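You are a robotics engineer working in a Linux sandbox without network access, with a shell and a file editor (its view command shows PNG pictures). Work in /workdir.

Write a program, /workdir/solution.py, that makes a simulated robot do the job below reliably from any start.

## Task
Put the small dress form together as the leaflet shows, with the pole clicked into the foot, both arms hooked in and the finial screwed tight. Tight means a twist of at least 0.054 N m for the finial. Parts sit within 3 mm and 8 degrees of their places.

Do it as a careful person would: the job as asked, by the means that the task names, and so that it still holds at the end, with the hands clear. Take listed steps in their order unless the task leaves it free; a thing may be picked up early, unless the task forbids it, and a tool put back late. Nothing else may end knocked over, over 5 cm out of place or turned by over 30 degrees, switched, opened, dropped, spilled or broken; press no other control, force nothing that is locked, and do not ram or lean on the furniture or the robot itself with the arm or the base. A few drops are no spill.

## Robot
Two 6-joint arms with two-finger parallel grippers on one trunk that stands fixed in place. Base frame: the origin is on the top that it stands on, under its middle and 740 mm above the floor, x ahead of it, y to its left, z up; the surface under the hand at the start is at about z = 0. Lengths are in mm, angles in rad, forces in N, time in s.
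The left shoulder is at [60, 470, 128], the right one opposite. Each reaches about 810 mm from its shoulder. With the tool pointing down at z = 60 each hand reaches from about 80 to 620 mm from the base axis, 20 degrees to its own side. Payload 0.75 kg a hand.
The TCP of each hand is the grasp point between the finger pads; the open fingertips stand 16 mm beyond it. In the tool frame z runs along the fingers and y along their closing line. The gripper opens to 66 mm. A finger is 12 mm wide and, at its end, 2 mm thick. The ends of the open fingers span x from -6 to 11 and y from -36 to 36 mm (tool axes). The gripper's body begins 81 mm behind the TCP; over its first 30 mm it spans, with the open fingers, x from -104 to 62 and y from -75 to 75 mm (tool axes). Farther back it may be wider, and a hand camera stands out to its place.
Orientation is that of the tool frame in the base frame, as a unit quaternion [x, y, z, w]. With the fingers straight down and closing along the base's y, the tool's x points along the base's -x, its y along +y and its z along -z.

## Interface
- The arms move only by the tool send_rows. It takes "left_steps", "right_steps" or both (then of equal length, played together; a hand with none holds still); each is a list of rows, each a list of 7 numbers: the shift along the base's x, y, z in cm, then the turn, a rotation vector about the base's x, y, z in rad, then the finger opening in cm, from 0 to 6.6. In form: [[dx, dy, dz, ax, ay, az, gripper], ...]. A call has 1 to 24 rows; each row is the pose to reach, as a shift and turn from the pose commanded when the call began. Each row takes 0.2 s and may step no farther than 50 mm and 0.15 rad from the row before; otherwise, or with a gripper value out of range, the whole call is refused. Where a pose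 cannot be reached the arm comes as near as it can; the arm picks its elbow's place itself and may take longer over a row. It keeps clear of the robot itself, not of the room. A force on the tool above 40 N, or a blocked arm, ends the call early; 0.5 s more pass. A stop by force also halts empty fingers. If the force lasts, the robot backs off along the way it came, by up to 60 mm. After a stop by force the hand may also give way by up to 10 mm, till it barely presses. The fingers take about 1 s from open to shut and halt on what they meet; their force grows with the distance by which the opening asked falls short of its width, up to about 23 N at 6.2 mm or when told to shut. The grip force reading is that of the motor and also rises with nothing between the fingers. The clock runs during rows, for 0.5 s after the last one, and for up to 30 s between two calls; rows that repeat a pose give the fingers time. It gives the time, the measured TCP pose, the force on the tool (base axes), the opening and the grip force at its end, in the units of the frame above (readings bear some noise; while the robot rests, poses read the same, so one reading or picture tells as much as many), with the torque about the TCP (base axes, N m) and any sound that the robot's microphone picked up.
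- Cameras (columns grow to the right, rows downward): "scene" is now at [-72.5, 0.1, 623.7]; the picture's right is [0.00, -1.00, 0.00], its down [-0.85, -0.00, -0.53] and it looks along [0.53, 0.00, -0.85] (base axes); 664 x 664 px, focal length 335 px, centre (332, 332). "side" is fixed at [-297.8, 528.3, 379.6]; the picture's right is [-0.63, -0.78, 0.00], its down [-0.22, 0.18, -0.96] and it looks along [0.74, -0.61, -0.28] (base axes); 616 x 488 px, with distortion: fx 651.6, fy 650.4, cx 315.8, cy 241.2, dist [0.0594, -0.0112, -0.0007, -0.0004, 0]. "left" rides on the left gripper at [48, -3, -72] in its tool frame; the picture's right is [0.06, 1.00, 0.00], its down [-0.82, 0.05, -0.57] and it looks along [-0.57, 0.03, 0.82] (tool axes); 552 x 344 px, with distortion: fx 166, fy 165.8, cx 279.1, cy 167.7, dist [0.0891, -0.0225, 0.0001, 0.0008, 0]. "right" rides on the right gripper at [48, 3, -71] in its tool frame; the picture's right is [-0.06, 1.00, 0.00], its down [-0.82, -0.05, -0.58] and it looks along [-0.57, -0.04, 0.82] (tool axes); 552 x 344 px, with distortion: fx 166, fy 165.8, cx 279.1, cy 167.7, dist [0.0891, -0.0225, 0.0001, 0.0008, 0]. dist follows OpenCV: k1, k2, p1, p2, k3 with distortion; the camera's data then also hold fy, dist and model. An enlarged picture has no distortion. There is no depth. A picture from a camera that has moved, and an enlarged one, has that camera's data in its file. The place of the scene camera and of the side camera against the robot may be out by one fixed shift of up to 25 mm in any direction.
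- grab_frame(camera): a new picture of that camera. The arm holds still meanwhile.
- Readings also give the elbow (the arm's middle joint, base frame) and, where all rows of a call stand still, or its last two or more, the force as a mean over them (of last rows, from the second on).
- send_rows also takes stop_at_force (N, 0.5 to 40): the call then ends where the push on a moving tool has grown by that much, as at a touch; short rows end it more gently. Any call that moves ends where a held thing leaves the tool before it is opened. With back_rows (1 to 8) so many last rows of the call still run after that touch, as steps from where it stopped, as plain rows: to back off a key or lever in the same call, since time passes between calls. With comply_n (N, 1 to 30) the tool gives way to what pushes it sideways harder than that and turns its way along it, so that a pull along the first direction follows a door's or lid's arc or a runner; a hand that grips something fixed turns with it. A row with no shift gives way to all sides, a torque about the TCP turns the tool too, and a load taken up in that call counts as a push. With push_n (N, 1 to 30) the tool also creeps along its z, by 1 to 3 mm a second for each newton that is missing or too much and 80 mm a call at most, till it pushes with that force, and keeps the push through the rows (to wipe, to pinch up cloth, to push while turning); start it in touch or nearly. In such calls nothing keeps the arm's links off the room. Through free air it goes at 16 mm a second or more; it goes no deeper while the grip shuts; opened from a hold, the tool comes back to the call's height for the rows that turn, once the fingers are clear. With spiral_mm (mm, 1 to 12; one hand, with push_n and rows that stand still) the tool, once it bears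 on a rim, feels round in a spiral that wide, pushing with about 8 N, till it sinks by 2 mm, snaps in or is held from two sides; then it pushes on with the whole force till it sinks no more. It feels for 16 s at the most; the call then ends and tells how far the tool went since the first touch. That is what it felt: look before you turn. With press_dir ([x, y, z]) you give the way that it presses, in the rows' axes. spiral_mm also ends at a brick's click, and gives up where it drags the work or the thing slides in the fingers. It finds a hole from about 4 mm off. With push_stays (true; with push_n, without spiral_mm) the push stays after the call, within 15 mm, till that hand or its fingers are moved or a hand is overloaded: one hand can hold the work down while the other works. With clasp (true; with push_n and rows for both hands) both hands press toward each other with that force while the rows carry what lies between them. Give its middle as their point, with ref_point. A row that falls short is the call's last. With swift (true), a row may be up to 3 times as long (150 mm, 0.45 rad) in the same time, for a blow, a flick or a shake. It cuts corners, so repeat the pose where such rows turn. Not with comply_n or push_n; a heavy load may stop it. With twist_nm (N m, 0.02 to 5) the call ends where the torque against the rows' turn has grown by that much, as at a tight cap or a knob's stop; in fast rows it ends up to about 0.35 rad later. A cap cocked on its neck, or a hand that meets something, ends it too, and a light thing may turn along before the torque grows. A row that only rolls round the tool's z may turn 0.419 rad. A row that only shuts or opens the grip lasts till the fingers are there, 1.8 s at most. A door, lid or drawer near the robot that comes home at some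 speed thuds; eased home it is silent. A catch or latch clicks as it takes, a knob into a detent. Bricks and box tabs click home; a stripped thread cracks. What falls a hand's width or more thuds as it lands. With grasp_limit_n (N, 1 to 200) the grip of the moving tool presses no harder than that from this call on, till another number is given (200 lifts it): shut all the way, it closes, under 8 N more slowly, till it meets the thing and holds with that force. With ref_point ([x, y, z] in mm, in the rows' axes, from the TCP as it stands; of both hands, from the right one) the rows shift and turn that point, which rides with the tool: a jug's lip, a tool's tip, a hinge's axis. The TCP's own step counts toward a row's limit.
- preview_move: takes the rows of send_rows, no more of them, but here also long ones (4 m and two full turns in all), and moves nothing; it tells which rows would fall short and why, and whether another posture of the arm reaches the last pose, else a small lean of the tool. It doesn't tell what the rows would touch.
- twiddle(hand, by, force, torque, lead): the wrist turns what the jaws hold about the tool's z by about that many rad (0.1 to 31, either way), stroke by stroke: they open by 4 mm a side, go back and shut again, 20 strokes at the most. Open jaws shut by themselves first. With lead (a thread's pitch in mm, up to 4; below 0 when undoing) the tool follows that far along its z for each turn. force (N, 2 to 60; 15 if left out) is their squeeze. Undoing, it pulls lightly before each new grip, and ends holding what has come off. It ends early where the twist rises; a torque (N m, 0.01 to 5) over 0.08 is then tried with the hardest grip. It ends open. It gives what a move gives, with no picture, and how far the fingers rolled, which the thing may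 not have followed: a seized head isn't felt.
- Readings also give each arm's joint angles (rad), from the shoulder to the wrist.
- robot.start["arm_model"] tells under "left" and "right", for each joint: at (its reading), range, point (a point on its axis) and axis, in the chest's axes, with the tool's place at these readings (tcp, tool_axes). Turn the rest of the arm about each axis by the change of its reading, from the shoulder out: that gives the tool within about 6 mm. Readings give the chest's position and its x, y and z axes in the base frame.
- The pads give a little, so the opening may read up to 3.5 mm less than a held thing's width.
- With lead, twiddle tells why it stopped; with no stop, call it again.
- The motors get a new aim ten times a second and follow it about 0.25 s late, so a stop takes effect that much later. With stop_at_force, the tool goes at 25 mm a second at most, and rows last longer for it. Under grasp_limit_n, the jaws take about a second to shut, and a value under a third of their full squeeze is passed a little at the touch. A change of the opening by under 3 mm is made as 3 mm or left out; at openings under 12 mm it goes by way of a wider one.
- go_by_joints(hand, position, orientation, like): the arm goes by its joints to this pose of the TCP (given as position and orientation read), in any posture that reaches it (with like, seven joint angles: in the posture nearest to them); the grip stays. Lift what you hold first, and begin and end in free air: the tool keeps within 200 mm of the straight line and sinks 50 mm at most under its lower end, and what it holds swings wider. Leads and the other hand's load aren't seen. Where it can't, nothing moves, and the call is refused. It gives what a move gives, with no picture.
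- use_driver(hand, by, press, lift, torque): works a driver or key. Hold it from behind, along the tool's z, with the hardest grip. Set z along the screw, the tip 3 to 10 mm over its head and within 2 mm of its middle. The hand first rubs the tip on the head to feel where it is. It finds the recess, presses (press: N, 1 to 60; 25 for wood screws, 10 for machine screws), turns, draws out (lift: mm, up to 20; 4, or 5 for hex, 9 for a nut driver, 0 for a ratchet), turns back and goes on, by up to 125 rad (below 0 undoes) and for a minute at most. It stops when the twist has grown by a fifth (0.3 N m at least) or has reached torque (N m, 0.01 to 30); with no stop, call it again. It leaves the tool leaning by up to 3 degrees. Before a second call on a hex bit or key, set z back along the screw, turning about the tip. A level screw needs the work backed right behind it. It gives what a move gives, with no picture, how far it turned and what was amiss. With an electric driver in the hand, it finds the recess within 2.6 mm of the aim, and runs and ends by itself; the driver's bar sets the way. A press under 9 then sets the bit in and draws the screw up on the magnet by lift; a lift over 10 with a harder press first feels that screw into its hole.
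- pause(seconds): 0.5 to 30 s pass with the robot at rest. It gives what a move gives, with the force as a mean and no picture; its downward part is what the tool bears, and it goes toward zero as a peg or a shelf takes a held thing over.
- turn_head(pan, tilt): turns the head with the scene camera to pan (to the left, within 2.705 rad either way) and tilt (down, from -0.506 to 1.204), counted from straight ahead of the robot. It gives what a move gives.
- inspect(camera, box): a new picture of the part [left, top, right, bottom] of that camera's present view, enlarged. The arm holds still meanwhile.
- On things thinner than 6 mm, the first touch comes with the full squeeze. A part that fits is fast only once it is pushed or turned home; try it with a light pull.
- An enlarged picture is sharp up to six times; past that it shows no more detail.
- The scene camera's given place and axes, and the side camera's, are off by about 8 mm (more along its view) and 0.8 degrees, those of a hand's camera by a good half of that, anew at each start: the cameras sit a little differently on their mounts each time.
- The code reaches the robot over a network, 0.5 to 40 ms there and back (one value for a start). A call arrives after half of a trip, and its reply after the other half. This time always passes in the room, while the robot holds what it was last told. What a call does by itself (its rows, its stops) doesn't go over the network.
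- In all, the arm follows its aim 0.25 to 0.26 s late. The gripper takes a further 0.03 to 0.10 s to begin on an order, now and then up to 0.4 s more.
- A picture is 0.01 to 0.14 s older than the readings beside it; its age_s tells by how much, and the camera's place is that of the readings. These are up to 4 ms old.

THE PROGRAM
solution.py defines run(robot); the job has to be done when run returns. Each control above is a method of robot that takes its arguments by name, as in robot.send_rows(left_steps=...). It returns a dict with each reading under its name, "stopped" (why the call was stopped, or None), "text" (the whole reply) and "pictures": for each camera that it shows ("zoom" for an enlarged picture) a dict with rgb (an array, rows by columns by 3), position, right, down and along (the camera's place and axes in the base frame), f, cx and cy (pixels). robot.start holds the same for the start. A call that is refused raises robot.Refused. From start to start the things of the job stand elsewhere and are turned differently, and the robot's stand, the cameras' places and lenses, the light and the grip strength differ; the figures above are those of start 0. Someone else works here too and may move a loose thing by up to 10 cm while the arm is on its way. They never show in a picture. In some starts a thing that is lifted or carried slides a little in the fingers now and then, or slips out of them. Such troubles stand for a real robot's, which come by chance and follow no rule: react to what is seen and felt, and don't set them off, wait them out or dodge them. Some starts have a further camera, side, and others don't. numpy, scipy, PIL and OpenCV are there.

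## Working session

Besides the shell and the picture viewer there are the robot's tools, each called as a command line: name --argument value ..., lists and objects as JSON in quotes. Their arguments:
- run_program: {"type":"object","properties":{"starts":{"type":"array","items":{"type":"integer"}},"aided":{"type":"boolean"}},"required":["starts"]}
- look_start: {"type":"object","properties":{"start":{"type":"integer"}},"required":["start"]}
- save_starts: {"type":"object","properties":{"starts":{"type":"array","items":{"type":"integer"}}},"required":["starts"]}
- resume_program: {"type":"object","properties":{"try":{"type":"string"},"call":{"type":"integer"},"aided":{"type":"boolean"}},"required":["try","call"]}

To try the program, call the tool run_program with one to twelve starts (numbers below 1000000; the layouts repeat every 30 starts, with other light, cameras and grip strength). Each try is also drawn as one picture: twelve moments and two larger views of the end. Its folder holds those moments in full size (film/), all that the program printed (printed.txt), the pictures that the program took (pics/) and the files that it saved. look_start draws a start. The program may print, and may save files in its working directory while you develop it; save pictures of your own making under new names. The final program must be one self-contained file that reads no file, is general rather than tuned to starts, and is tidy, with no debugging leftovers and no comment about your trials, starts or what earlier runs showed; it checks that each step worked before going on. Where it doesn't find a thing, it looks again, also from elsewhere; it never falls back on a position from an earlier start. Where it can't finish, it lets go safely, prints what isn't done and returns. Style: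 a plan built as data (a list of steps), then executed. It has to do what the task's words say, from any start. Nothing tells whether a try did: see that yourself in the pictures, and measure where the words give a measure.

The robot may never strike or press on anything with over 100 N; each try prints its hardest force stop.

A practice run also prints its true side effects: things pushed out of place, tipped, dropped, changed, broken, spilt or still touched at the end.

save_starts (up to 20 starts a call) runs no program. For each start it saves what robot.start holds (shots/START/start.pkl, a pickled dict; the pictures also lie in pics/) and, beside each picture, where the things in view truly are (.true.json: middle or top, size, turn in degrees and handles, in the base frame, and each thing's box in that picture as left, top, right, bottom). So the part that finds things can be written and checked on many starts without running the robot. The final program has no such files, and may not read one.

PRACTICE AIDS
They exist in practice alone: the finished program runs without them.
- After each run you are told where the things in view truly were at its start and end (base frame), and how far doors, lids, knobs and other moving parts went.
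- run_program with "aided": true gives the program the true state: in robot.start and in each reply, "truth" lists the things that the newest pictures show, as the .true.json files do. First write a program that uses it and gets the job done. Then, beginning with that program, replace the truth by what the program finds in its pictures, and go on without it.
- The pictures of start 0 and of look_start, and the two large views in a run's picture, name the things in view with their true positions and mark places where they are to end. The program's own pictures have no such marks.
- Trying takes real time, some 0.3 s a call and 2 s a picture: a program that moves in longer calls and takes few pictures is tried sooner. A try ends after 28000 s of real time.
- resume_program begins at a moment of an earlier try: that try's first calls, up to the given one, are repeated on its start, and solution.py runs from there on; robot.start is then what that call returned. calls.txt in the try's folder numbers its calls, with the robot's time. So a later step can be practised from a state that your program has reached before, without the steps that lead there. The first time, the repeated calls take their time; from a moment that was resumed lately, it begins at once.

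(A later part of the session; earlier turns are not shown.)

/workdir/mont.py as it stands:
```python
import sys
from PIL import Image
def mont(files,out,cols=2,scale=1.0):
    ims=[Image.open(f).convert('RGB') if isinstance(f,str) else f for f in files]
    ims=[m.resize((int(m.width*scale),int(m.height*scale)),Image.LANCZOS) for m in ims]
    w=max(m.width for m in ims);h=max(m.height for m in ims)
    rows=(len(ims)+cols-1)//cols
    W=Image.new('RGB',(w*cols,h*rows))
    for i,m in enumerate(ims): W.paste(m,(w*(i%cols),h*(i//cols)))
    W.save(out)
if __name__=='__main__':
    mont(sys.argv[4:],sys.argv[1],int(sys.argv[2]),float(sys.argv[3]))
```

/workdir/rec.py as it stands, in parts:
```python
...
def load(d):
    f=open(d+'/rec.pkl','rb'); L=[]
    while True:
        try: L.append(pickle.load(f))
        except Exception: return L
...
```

View /workdir/runs/029_start2/film.png

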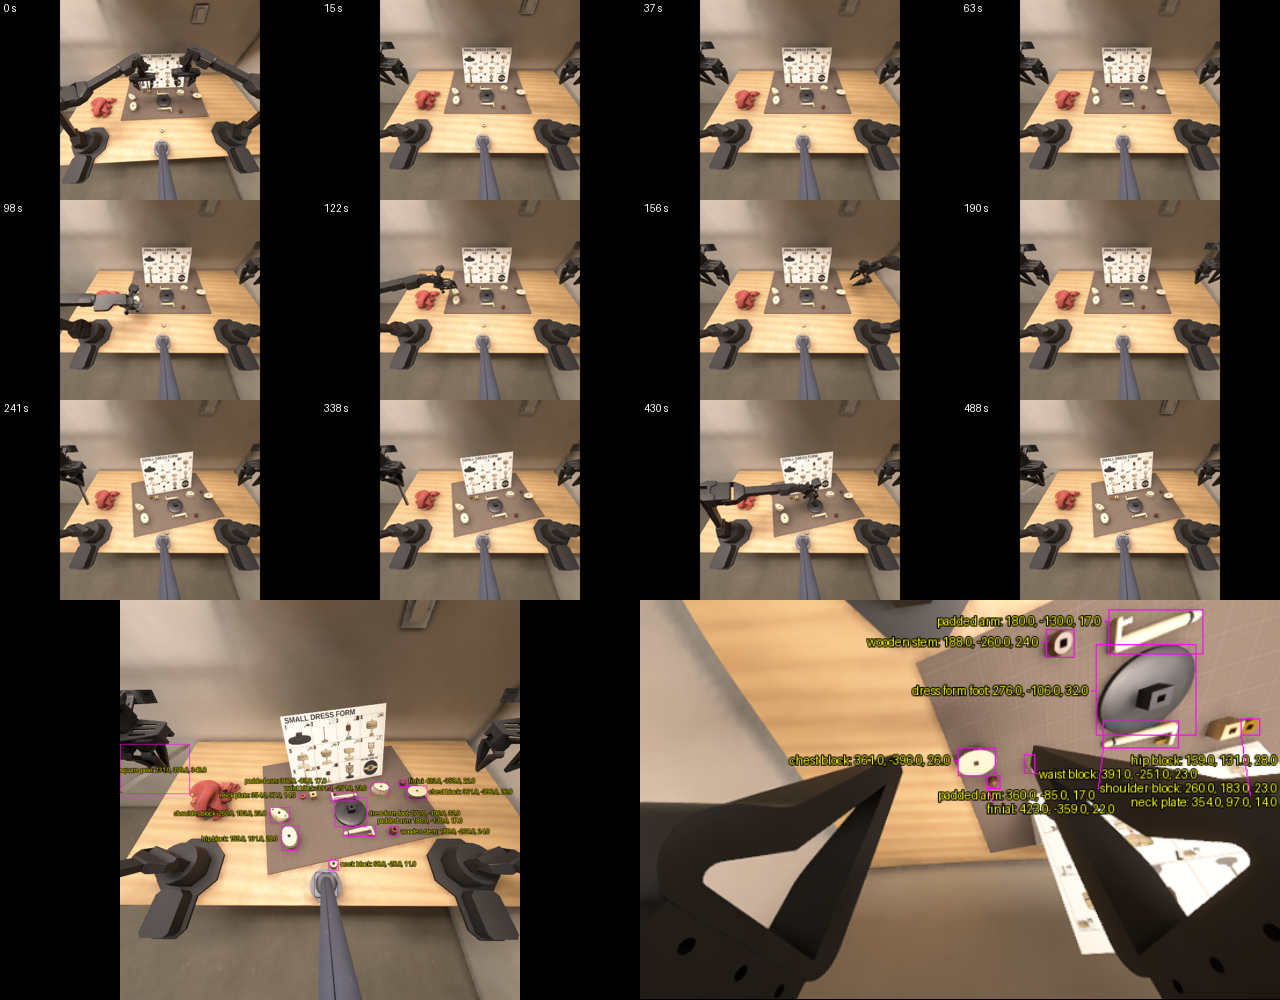

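```bash
cd /workdir && cat > t_route.py <<'EOF'
exec(open('/workdir/lib.py').read()); exec(open('/workdir/devc.py').read())
L=load('runs/029_start2')
for i in range(92,106):
    n,k,r=L[i]
    print(i,n,len(k.get('left_steps',[])),r.get('left_position'),r.get('left_joint angles'),r.get('left_elbow'),r.get('clock'),[ (t['centre'],t['yaw']) for t in r.get('truth',[]) if 'board' in t['name'] or 'pole' in t['name']])
    if n=='send_rows' and len(k['left_steps'])>12: print(np.array(k['left_steps']).round(2))
EOF
python t_route.py; ls runs/029_start2/film
```

```text
92 send_rows 6 [489.8, 98.9, 82.9] [0.979, 0.593, 0.0, 1.496, -1.173, 0.949, 1.759] [181.1, 290.0, 343.2] 203.8 [([485.0, 95.0, 123.0], -90.0), ([470.0, -40.0, 19.0], -90.0)]
93 inspect 0 None None None None [([485.0, 95.0, 123.0], -90.0), ([470.0, -40.0, 19.0], -90.0)]
94 send_rows 1 [489.8, 99.7, 78.8] [0.977, 0.599, 0.0, 1.494, -1.164, 0.946, 1.752] [181.7, 288.8, 342.0] 204.5 [([485.0, 95.0, 123.0], -90.0), ([470.0, -40.0, 19.0], -90.0)]
95 send_rows 1 [490.3, 100.0, 78.1] [0.976, 0.599, 0.0, 1.494, -1.162, 0.942, 1.754] [182.8, 289.0, 342.0] 205.3 [([485.0, 95.0, 123.0], -90.0), ([470.0, -40.0, 19.0], -90.0)]
96 send_rows 1 [490.4, 100.1, 78.3] [0.974, 0.599, 0.0, 1.494, -1.161, 0.942, 1.751] [182.8, 289.0, 342.0] 206.0 [([485.0, 95.0, 123.0], -90.0), ([470.0, -40.0, 19.0], -90.0)]
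97 send_rows 1 [491.0, 99.8, 78.9] [0.974, 0.599, 0.0, 1.494, -1.164, 0.942, 1.754] [182.8, 289.0, 342.0] 206.7 [([485.0, 95.0, 123.0], -90.0), ([470.0, -40.0, 19.0], -90.0)]
98 send_rows 2 [491.0, 99.7, 79.2] [0.974, 0.599, 0.0, 1.494, -1.166, 0.942, 1.758] [182.8, 289.0, 342.0] 207.8 [([485.0, 98.0, 123.0], -89.0), ([470.0, -40.0, 19.0], -90.0)]
99 send_rows 9 [491.1, 99.4, 118.6] [0.976, 0.541, 0.0, 1.447, -1.096, 0.993, 1.639] [175.0, 300.1, 353.9] 210.1 [([482.0, 95.0, 123.0], -90.0), ([470.0, -40.0, 19.0], -90.0)]
100 inspect 0 None None None None [([482.0, 95.0, 123.0], -90.0), ([470.0, -40.0, 19.0], -90.0)]
101 inspect 0 None None None None [([482.0, 96.0, 123.0], -89.0), ([470.0, -40.0, 19.0], -90.0)]
102 send_rows 24 [370.2, 8.8, 117.8] [1.049, 0.428, 0.0, 1.424, -0.262, 0.843, 0.497] [149.1, 315.1, 376.0] 214.1 [([361.0, 10.0, 124.0], -78.0), ([371.0, -122.0, 19.0], -78.0)]
[[ -0.73  -0.66  -0.11   0.01   0.03  -0.04   0.  ]
 [ -1.45  -1.32  -0.22   0.02   0.07  -0.07   0.  ]
 [ -2.85  -2.33  -0.01   0.03   0.13  -0.14   0.  ]
 [ -4.31  -3.41   0.33   0.03   0.19  -0.22   0.  ]
 [ -5.83  -4.54   0.79   0.04   0.24  -0.31   0.  ]
 [ -7.41  -5.71   1.38   0.04   0.28  -0.4    0.  ]
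 [ -8.22  -6.3    1.75   0.04   0.3   -0.45   0.  ]
 [ -9.04  -6.9    2.11   0.03   0.31  -0.49   0.  ]
 [ -9.88  -7.49   2.56   0.03   0.33  -0.54   0.  ]
 [-10.71  -8.09   3.     0.03   0.34  -0.59   0.  ]
 [-11.57  -8.67   3.51   0.02   0.35  -0.64   0.  ]
 [-12.43  -9.26   4.03   0.02   0.35  -0.69   0.  ]
 [-13.3   -9.83   4.62   0.01   0.36  -0.75   0.  ]
 [-14.17 -10.4    5.22   0.     0.36  -0.8    0.  ]
 [-15.05 -10.94   5.88  -0.     0.36  -0.85   0.  ]
 [-15.93 -11.48   6.55  -0.01   0.36  -0.9    0.  ]
 [-16.82 -11.99   7.29  -0.02   0.35  -0.95   0.  ]
 [-17.7  -12.5    8.03  -0.03   0.34  -1.01   0.  ]
 [-18.59 -12.96   8.84  -0.04   0.33  -1.06   0.  ]
 [-19.48 -13.43   9.66  -0.05   0.32  -1.11   0.  ]
 [-20.36 -13.84  10.53  -0.06   0.3   -1.16   0.  ]
 [-21.25 -14.26  11.41  -0.08   0.29  -1.21   0.  ]
 [-20.12 -14.54   8.85  -0.03   0.31  -1.25   0.  ]
 [-19.43 -14.62   7.91  -0.01   0.31  -1.3    0.  ]]
103 go_by_joints 0 [370.3, 8.9, 117.8] [1.049, 0.428, 0.0, 1.424, -0.265, 0.843, 0.503] [149.1, 315.1, 376.0] 214.9 [([361.0, 10.0, 124.0], -78.0), ([371.0, -122.0, 19.0], -78.0)]
104 send_rows 2 [370.4, 8.9, 117.8] [1.049, 0.428, 0.0, 1.424, -0.265, 0.843, 0.504] [149.1, 315.1, 376.0] 215.8 [([361.0, 10.0, 124.0], -78.0), ([371.0, -122.0, 19.0], -78.0)]
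105 send_rows 3 [371.2, 8.3, 124.3] [1.049, 0.428, 0.0, 1.401, -0.26, 0.871, 0.499] [149.1, 315.1, 376.0] 217.0 [([361.0, 10.0, 130.0], -77.0), ([371.0, -122.0, 19.0], -78.0)]
00_0s.png
01_15s.png
02_37s.png
03_63s.png
04_98s.png
05_122s.png
06_156s.png
07_190s.png
08_241s.png
09_338s.png
10_430s.png
11_488s.png
```

View /workdir/runs/029_start2/fit003.jpg

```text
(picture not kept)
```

```bash
cd /workdir && ls && wc -l src/*
```

```text
__pycache__
dev.py
devc.py
exp1.py
exp10.py
exp11.py
exp12.py
exp13.py
exp2.py
exp3.py
exp4.py
exp5.py
exp6.py
exp7.py
exp8.py
exp9.py
full.py
grid.pkl
kin.py
lib.py
m1.png
m2.png
mont.py
pics
plot.py
rec.py
runs
shots
solution.py
src
src_ctx4
start0
t1.py
t10.py
t11.py
t12.py
t2.py
t3.py
t4.py
t5.py
t6.py
t7.py
t8.py
t9.py
t_find.py
t_grid.py
t_hand.py
t_kin.py
t_multi.py
t_orbit.py
t_plan.py
t_route.py
t_shape.py
t_spots.py
t_views.py
truth.py
views0.pkl
   100 src/a_base.py
    87 src/b_view.py
   140 src/c_grid.py
   236 src/d_shape.py
   133 src/e_parts.py
   161 src/f_arm.py
   127 src/g_space.py
   164 src/h_rig.py
   135 src/i_find.py
   123 src/j_bench.py
   210 src/k_plan.py
   273 src/l_work.py
   207 src/m_build.py
    50 src/n_run.py
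  2146 total
```

```bash
cd /workdir && cat src/a_base.py src/b_view.py src/c_grid.py
```

```text
"""Puts the small dress form together: pole, stem, four body blocks, two arms, neck, plate, finial.

The arms are soft and read their own place badly, so everything is measured by sight. The grid on the
project board is the common frame ("world") of all cameras; known shapes are fitted to picture edges.
Lengths are in mm, angles in rad. A pose is a 4 x 4 matrix.
"""
import copy
from itertools import product

import cv2
import numpy as np
from scipy.ndimage import gaussian_filter1d
from scipy.spatial import ConvexHull
from scipy.spatial.transform import Rotation

DEG = np.pi / 180
EX, EY, EZ = np.eye(3)
BOARD_TOP = 9.0


class Trouble(Exception):
    """A step that did not work."""


# ---------------------------------------------------------------- geometry

def rot(vector):
    return cv2.Rodrigues(np.asarray(vector, float))[0]


def rotvec(matrix):
    return Rotation.from_matrix(matrix[:3, :3]).as_rotvec()


def pose(position=(0, 0, 0), rotation=None):
    out = np.eye(4)
    out[:3, 3] = position
    if rotation is not None:
        out[:3, :3] = rotation
    return out


def inv(p):
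    return pose(-p[:3, :3].T @ p[:3, 3], p[:3, :3].T)


def apply(p, points):
    return np.asarray(points, float) @ p[:3, :3].T + p[:3, 3]


def nudge(p, step):
    """The pose shifted by step[:3] and turned about its own origin by step[3:], in outer axes."""
    return pose(p[:3, 3] + step[:3], rot(step[3:]) @ p[:3, :3])


def gap(a, b):
    """The step that nudges pose b to pose a."""
    return np.r_[a[:3, 3] - b[:3, 3], rotvec(a[:3, :3] @ b[:3, :3].T)]


def shifted(p, shift):
    return pose(p[:3, 3] + shift, p[:3, :3])


def upright(position, yaw):
    return pose(position, rot(EZ * yaw))


def aimed(position, azimuth, lean, roll=0.0):
    """Tool pose whose fingers lean from straight down toward an azimuth; at roll 0 its camera is beneath."""
    return pose(position, rot(EZ * azimuth) @ rot(EY * (np.pi - lean)) @ rot(EZ * roll))


def backed(tool, distance):
    return shifted(tool, -distance * tool[:3, 2])


def yaw_of(p):
    return np.arctan2(p[1, 0] - p[0, 1], p[0, 0] + p[1, 1])


def lean_of(p):
    return np.arccos(np.clip(p[2, 2], -1, 1))


def wrap(angle, period=2 * np.pi):
    return (angle + period / 2) % period - period / 2


def norm(v):
    return np.linalg.norm(v, axis=-1)


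def unit(v):
    return v / np.maximum(norm(v), 1e-12)[..., None]


def spread(shift, turn):
    """Standard deviations of a pose: mm and degrees, each one number or three."""
    return np.r_[np.ones(3) * shift, np.ones(3) * turn * DEG]
# ---------------------------------------------------------------- pictures

class View:
    """A picture without distortion and the pose of its camera (right, down, along) in the world."""

    def __init__(self, picture, camera):
        self.rgb = np.asarray(picture["rgb"], np.float32)
        self.f = float(picture["f"])
        self.centre = np.array([picture["cx"], picture["cy"]], float) - 0.5
        if "dist" in picture:
            lens = [np.array([[self.f, 0, self.centre[0]], [0, fy, self.centre[1]], [0, 0, 1]])
                    for fy in (picture["fy"], self.f)]
            self.rgb = cv2.undistort(self.rgb, lens[0], np.array(picture["dist"], float), None, lens[1])
        self.size = np.array(self.rgb.shape[1::-1])
        self.camera = camera
        self.log = np.log(cv2.GaussianBlur(self.rgb, (0, 0), 0.6) + 12)

    def project(self, points):
        local = apply(inv(self.camera), points)
        return self.f * local[..., :2] / np.maximum(local[..., 2:], 1e-3) + self.centre

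    def rays(self, pixels):
        xy = (np.asarray(pixels, float) - self.centre) / self.f
        return np.concatenate([xy, np.ones_like(xy[..., :1])], -1) @ self.camera[:3, :3].T

    def on_level(self, pixels, z):
        rays, eye = self.rays(pixels), self.camera[:3, 3]
        return eye + rays * ((z - eye[2]) / np.minimum(rays[..., 2:], -1e-6))

    def inside(self, pixels, margin=2):
        return np.all((pixels >= margin) & (pixels < self.size - 1 - margin), axis=-1)

    def sees(self, points, margin=2):
        return self.inside(self.project(points), margin) & (self.depth(points) > 10)

    def depth(self, points):
        return (points - self.camera[:3, 3]) @ self.camera[:3, 2]

    def frame(self, points, tangents):
        """Pixels of points on an edge, and the unit tangents and normals of the edge in the picture."""
        pixels = self.project(points)
        along = unit(self.project(points + 0.05 * tangents) - pixels)
        return pixels, along, np.stack([along[:, 1], -along[:, 0]], -1)

    def slopes(self, points, normals):
        """How far pixels move along their normals for each mm that their points move in the world."""
        local = apply(inv(self.camera), points)
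        z = local[:, 2:]
        rows = np.c_[normals, -np.sum(normals * local[:, :2], 1, keepdims=True) / z] * self.f / z
        return rows @ self.camera[:3, :3].T


def sample(image, pixels):
    if not len(pixels):
        return np.zeros(pixels.shape[:-1] + image.shape[2:], np.float32)
    flat = np.clip(pixels, -1e4, 1e4).reshape(len(pixels), -1, 2).astype(np.float32)
    out = cv2.remap(image, flat[..., 0], flat[..., 1], cv2.INTER_LINEAR, borderMode=cv2.BORDER_REPLICATE)
    return out.reshape(pixels.shape[:-1] + image.shape[2:])


def strips(image, pixels, along, normals, offsets, half_length):
    """Profiles of an image across an edge, each a mean over a short piece of it."""
    lengths = np.linspace(-1, 1, 7)[None, :] * np.reshape(half_length, (-1, 1))
    grid = (pixels[:, None, None] + offsets[None, :, None, None] * normals[:, None, None]
            + lengths[:, None, :, None] * along[:, None, None])
    return sample(image, grid).mean(2)


def peaks(profiles, offsets, preference):
    """Offset and height of the best local maximum in each profile."""
    middle = profiles[:, 1:-1]
    is_peak = (middle >= profiles[:, :-2]) & (middle > profiles[:, 2:])
    at = np.argmax(np.where(is_peak, middle * preference[..., 1:-1], -1e9), 1) + 1
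    row = np.arange(len(at))
    a, b, c = profiles[row, at - 1], profiles[row, at], profiles[row, at + 1]
    fine = np.clip(0.5 * (a - c) / np.minimum(a - 2 * b + c, -1e-9), -1, 1)
    return offsets[at] + fine * (offsets[1] - offsets[0]), np.where(is_peak[row, at - 1], b, 0)


def solve_step(rows, misses, sigma, offset, information):
    """One robust least-squares step with a prior; gives the step and the information gained."""
    step = np.zeros(rows.shape[1])
    for scale in (6, 3, 1.5, 1.5):
        weights = 1 / (1 + ((misses - rows @ step) / (scale * sigma)) ** 2) ** 2 / sigma ** 2
        gained = rows.T @ (rows * weights[:, None])
        step = np.linalg.solve(gained + information, rows.T @ (weights * misses) - information @ offset)
    return step, gained
# ---------------------------------------------------------------- the board's grid

GRID_STEP = 50.0
BOARD_X, BOARD_Y = (-170.0, 350.0), (-350.0, 350.0)


def line_image(view):
    """Thin bright lines on the dull board; zero near strong edges and on other colours."""
    grey = view.log.mean(2)
    ridge = grey - cv2.GaussianBlur(grey, (0, 0), 2.2)
    calm = cv2.medianBlur(view.log, 5)
    level = calm.mean(2)
    kernel = np.ones((7, 7), np.uint8)
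    contrast = cv2.dilate(level, kernel) - cv2.erode(level, kernel)
    warmth = calm[..., 0] - calm[..., 2]
    board = (contrast < 0.16) & (level > 3.9) & (level < 5.3) & (warmth > -0.1) & (warmth < 0.45)
    board = cv2.erode(board.astype(np.uint8), np.ones((3, 3), np.uint8))
    return np.clip(ridge, -0.05, 0.08) * board, board


def over_board(points, margin=0.0):
    return ((points[..., 0] > BOARD_X[0] - margin) & (points[..., 0] < BOARD_X[1] + margin)
            & (np.abs(points[..., 1]) < BOARD_Y[1] + margin))


def board_shift(view, ticks):
    """The shift of the camera (x and y among ticks) that lays the board's rim on its edge in the picture."""
    along_x, along_y = (np.arange(low + 10, high, 10) for low, high in (BOARD_X, BOARD_Y))
    rim = [(x, y, side, 0) for x, side in zip(BOARD_X, (-1, 1)) for y in along_y]
    rim = np.array(rim + [(x, y, 0, side) for y, side in zip(BOARD_Y, (-1, 1)) for x in along_x])
    level = view.log.mean(2)

    def contrast(shift):
        outer, inner = (np.c_[rim[:, :2] - shift[:2] + way * rim[:, 2:], np.full(len(rim), 5)] for way in (14, -14))
        step = sample(level, view.project(outer)) - sample(level, view.project(inner))
        return np.sum(np.clip(step, -0.2, 0.5) * (view.sees(outer) & view.sees(inner)))

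    return max((np.array([x, y, 0]) for x in ticks for y in ticks), key=contrast)


def sharpest_turn(rays, weights, family, reach, bin_width):
    """The turn (about the family's axis and z) that gathers the pixels of one family of lines best."""
    def score(about_axis, about_z):
        turned = rays @ rot(np.eye(3)[family] * about_axis + EZ * about_z).T.astype(np.float32)
        angle = np.arctan2(turned[:, family], -turned[:, 2])
        counts = np.bincount(((angle + 3.2) / bin_width).astype(int), weights)
        broad = gaussian_filter1d(counts, 5)
        return np.sum((gaussian_filter1d(counts, 0.7) - broad) ** 2 / (broad + 3 * weights.mean()))

    best = np.zeros(2)
    for width, step in ((reach, 0.6 * DEG), (0.6 * DEG, 0.15 * DEG)):
        ticks = np.arange(-np.ceil(width / step), np.ceil(width / step) + 1) * step
        best = max((best + (a, b) for a in ticks for b in ticks), key=lambda t: score(*t))
    return best


def seek_grid(view, lines, reach):
    """Rough camera pose from the directions, spacing and phase of the grid, up to whole squares."""
    rows, columns = np.nonzero(lines > 0.012)
    pixels = np.c_[columns, rows]
    near = over_board(view.on_level(pixels, BOARD_TOP), 60)
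    if near.sum() < 300:
        return None
    pixels, weights = pixels[near], lines[rows, columns][near]
    keep = np.argsort(-weights)[:6000]
    pixels, weights = pixels[keep], weights[keep]
    rays = view.rays(pixels).astype(np.float32)
    (rx, rz0), (ry, rz1) = (sharpest_turn(rays, weights, k, reach, 1.0 / view.f) for k in (0, 1))
    x_axis, y_axis = rot([0, ry, rz1]).T @ EX, rot([rx, 0, rz0]).T @ EY
    u, _, vt = np.linalg.svd(np.array([x_axis, y_axis, np.cross(x_axis, y_axis)]))
    turn = u @ vt
    rays = rays @ turn.T
    slope = rays[:, :2] / np.maximum(-rays[:, 2:], 1e-3)
    eye = view.camera[:3, 3]
    found = []
    for height in (eye[2] - BOARD_TOP) + np.arange(-22, 22.1, 0.5):
        total, shift = 0.0, []
        for k in (0, 1):
            phase = (eye[k] + height * slope[:, k]) % GRID_STEP
            counts = np.bincount((phase * 2).astype(int) % 100, weights, 100)
            counts = gaussian_filter1d(counts, 1.5, mode="wrap")
            total += counts.max()
            shift.append(-wrap((np.argmax(counts) + 0.5) / 2, GRID_STEP))
        found.append((total, eye[0] + shift[0], eye[1] + shift[1], height + BOARD_TOP))
    return pose(max(found)[1:], turn @ view.camera[:3, :3])


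def grid_pieces():
    points, tangents = [], []
    for x in np.arange(-150, 301, GRID_STEP):
        for y in np.arange(-325, 326, 10.0):
            points.append((x, y, BOARD_TOP))
            tangents.append(EY)
    for y in np.arange(-300, 301, GRID_STEP):
        for x in np.arange(-145, 326, 10.0):
            points.append((x, y, BOARD_TOP))
            tangents.append(EX)
    return np.array(points), np.array(tangents)


GRID_POINTS, GRID_TANGENTS = grid_pieces()


def track_grid(views, camera, sigma, reaches=(4, 3, 2, 1.5)):
    """Camera pose that lays the grid on its lines in views taken from one place.

    Gives the pose, its information matrix, and the number and share of line pieces that were found.
    """
    images = [line_image(v) for v in views]
    prior, information = camera, np.diag(1 / sigma ** 2)
    gained, count, share = np.zeros((6, 6)), 0, 0.0
    for reach in reaches:
        rows, misses, tried = [], [], 0
        offsets = np.arange(-reach - 0.5, reach + 0.6, 0.5)
        for view, (lines, board) in zip(views, images):
            view.camera = camera
            pixels, along, normals = view.frame(GRID_POINTS, GRID_TANGENTS)
            seen = view.inside(pixels, 6) & (view.depth(GRID_POINTS) > 20)
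            seen[seen] = board[tuple(np.round(pixels[seen]).astype(int).T[::-1])] > 0
            if not seen.any():
                continue
            points, pixels, along, normals = GRID_POINTS[seen], pixels[seen], along[seen], normals[seen]
            half = norm(view.project(points + 4 * GRID_TANGENTS[seen]) - pixels)
            miss, height = peaks(strips(lines, pixels, along, normals, offsets, half), offsets,
                                 np.ones_like(offsets))
            good = height > 0.012
            tried += len(good)
            slopes = view.slopes(points[good], normals[good])
            rows.append(-np.c_[slopes, np.cross(points[good] - camera[:3, 3], slopes)])
            misses.append(miss[good])
        if sum(map(len, misses)) < 12:
            return prior, np.zeros((6, 6)), 0, 0.0
        rows, misses = np.concatenate(rows), np.concatenate(misses)
        step, gained = solve_step(rows, misses, 0.4, gap(camera, prior), information)
        camera = nudge(camera, step)
        count = int(np.sum(np.abs(misses - rows @ step) < 0.6))
        share = count / tried
    for view in views:
        view.camera = camera
    return camera, gained, count, share
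```

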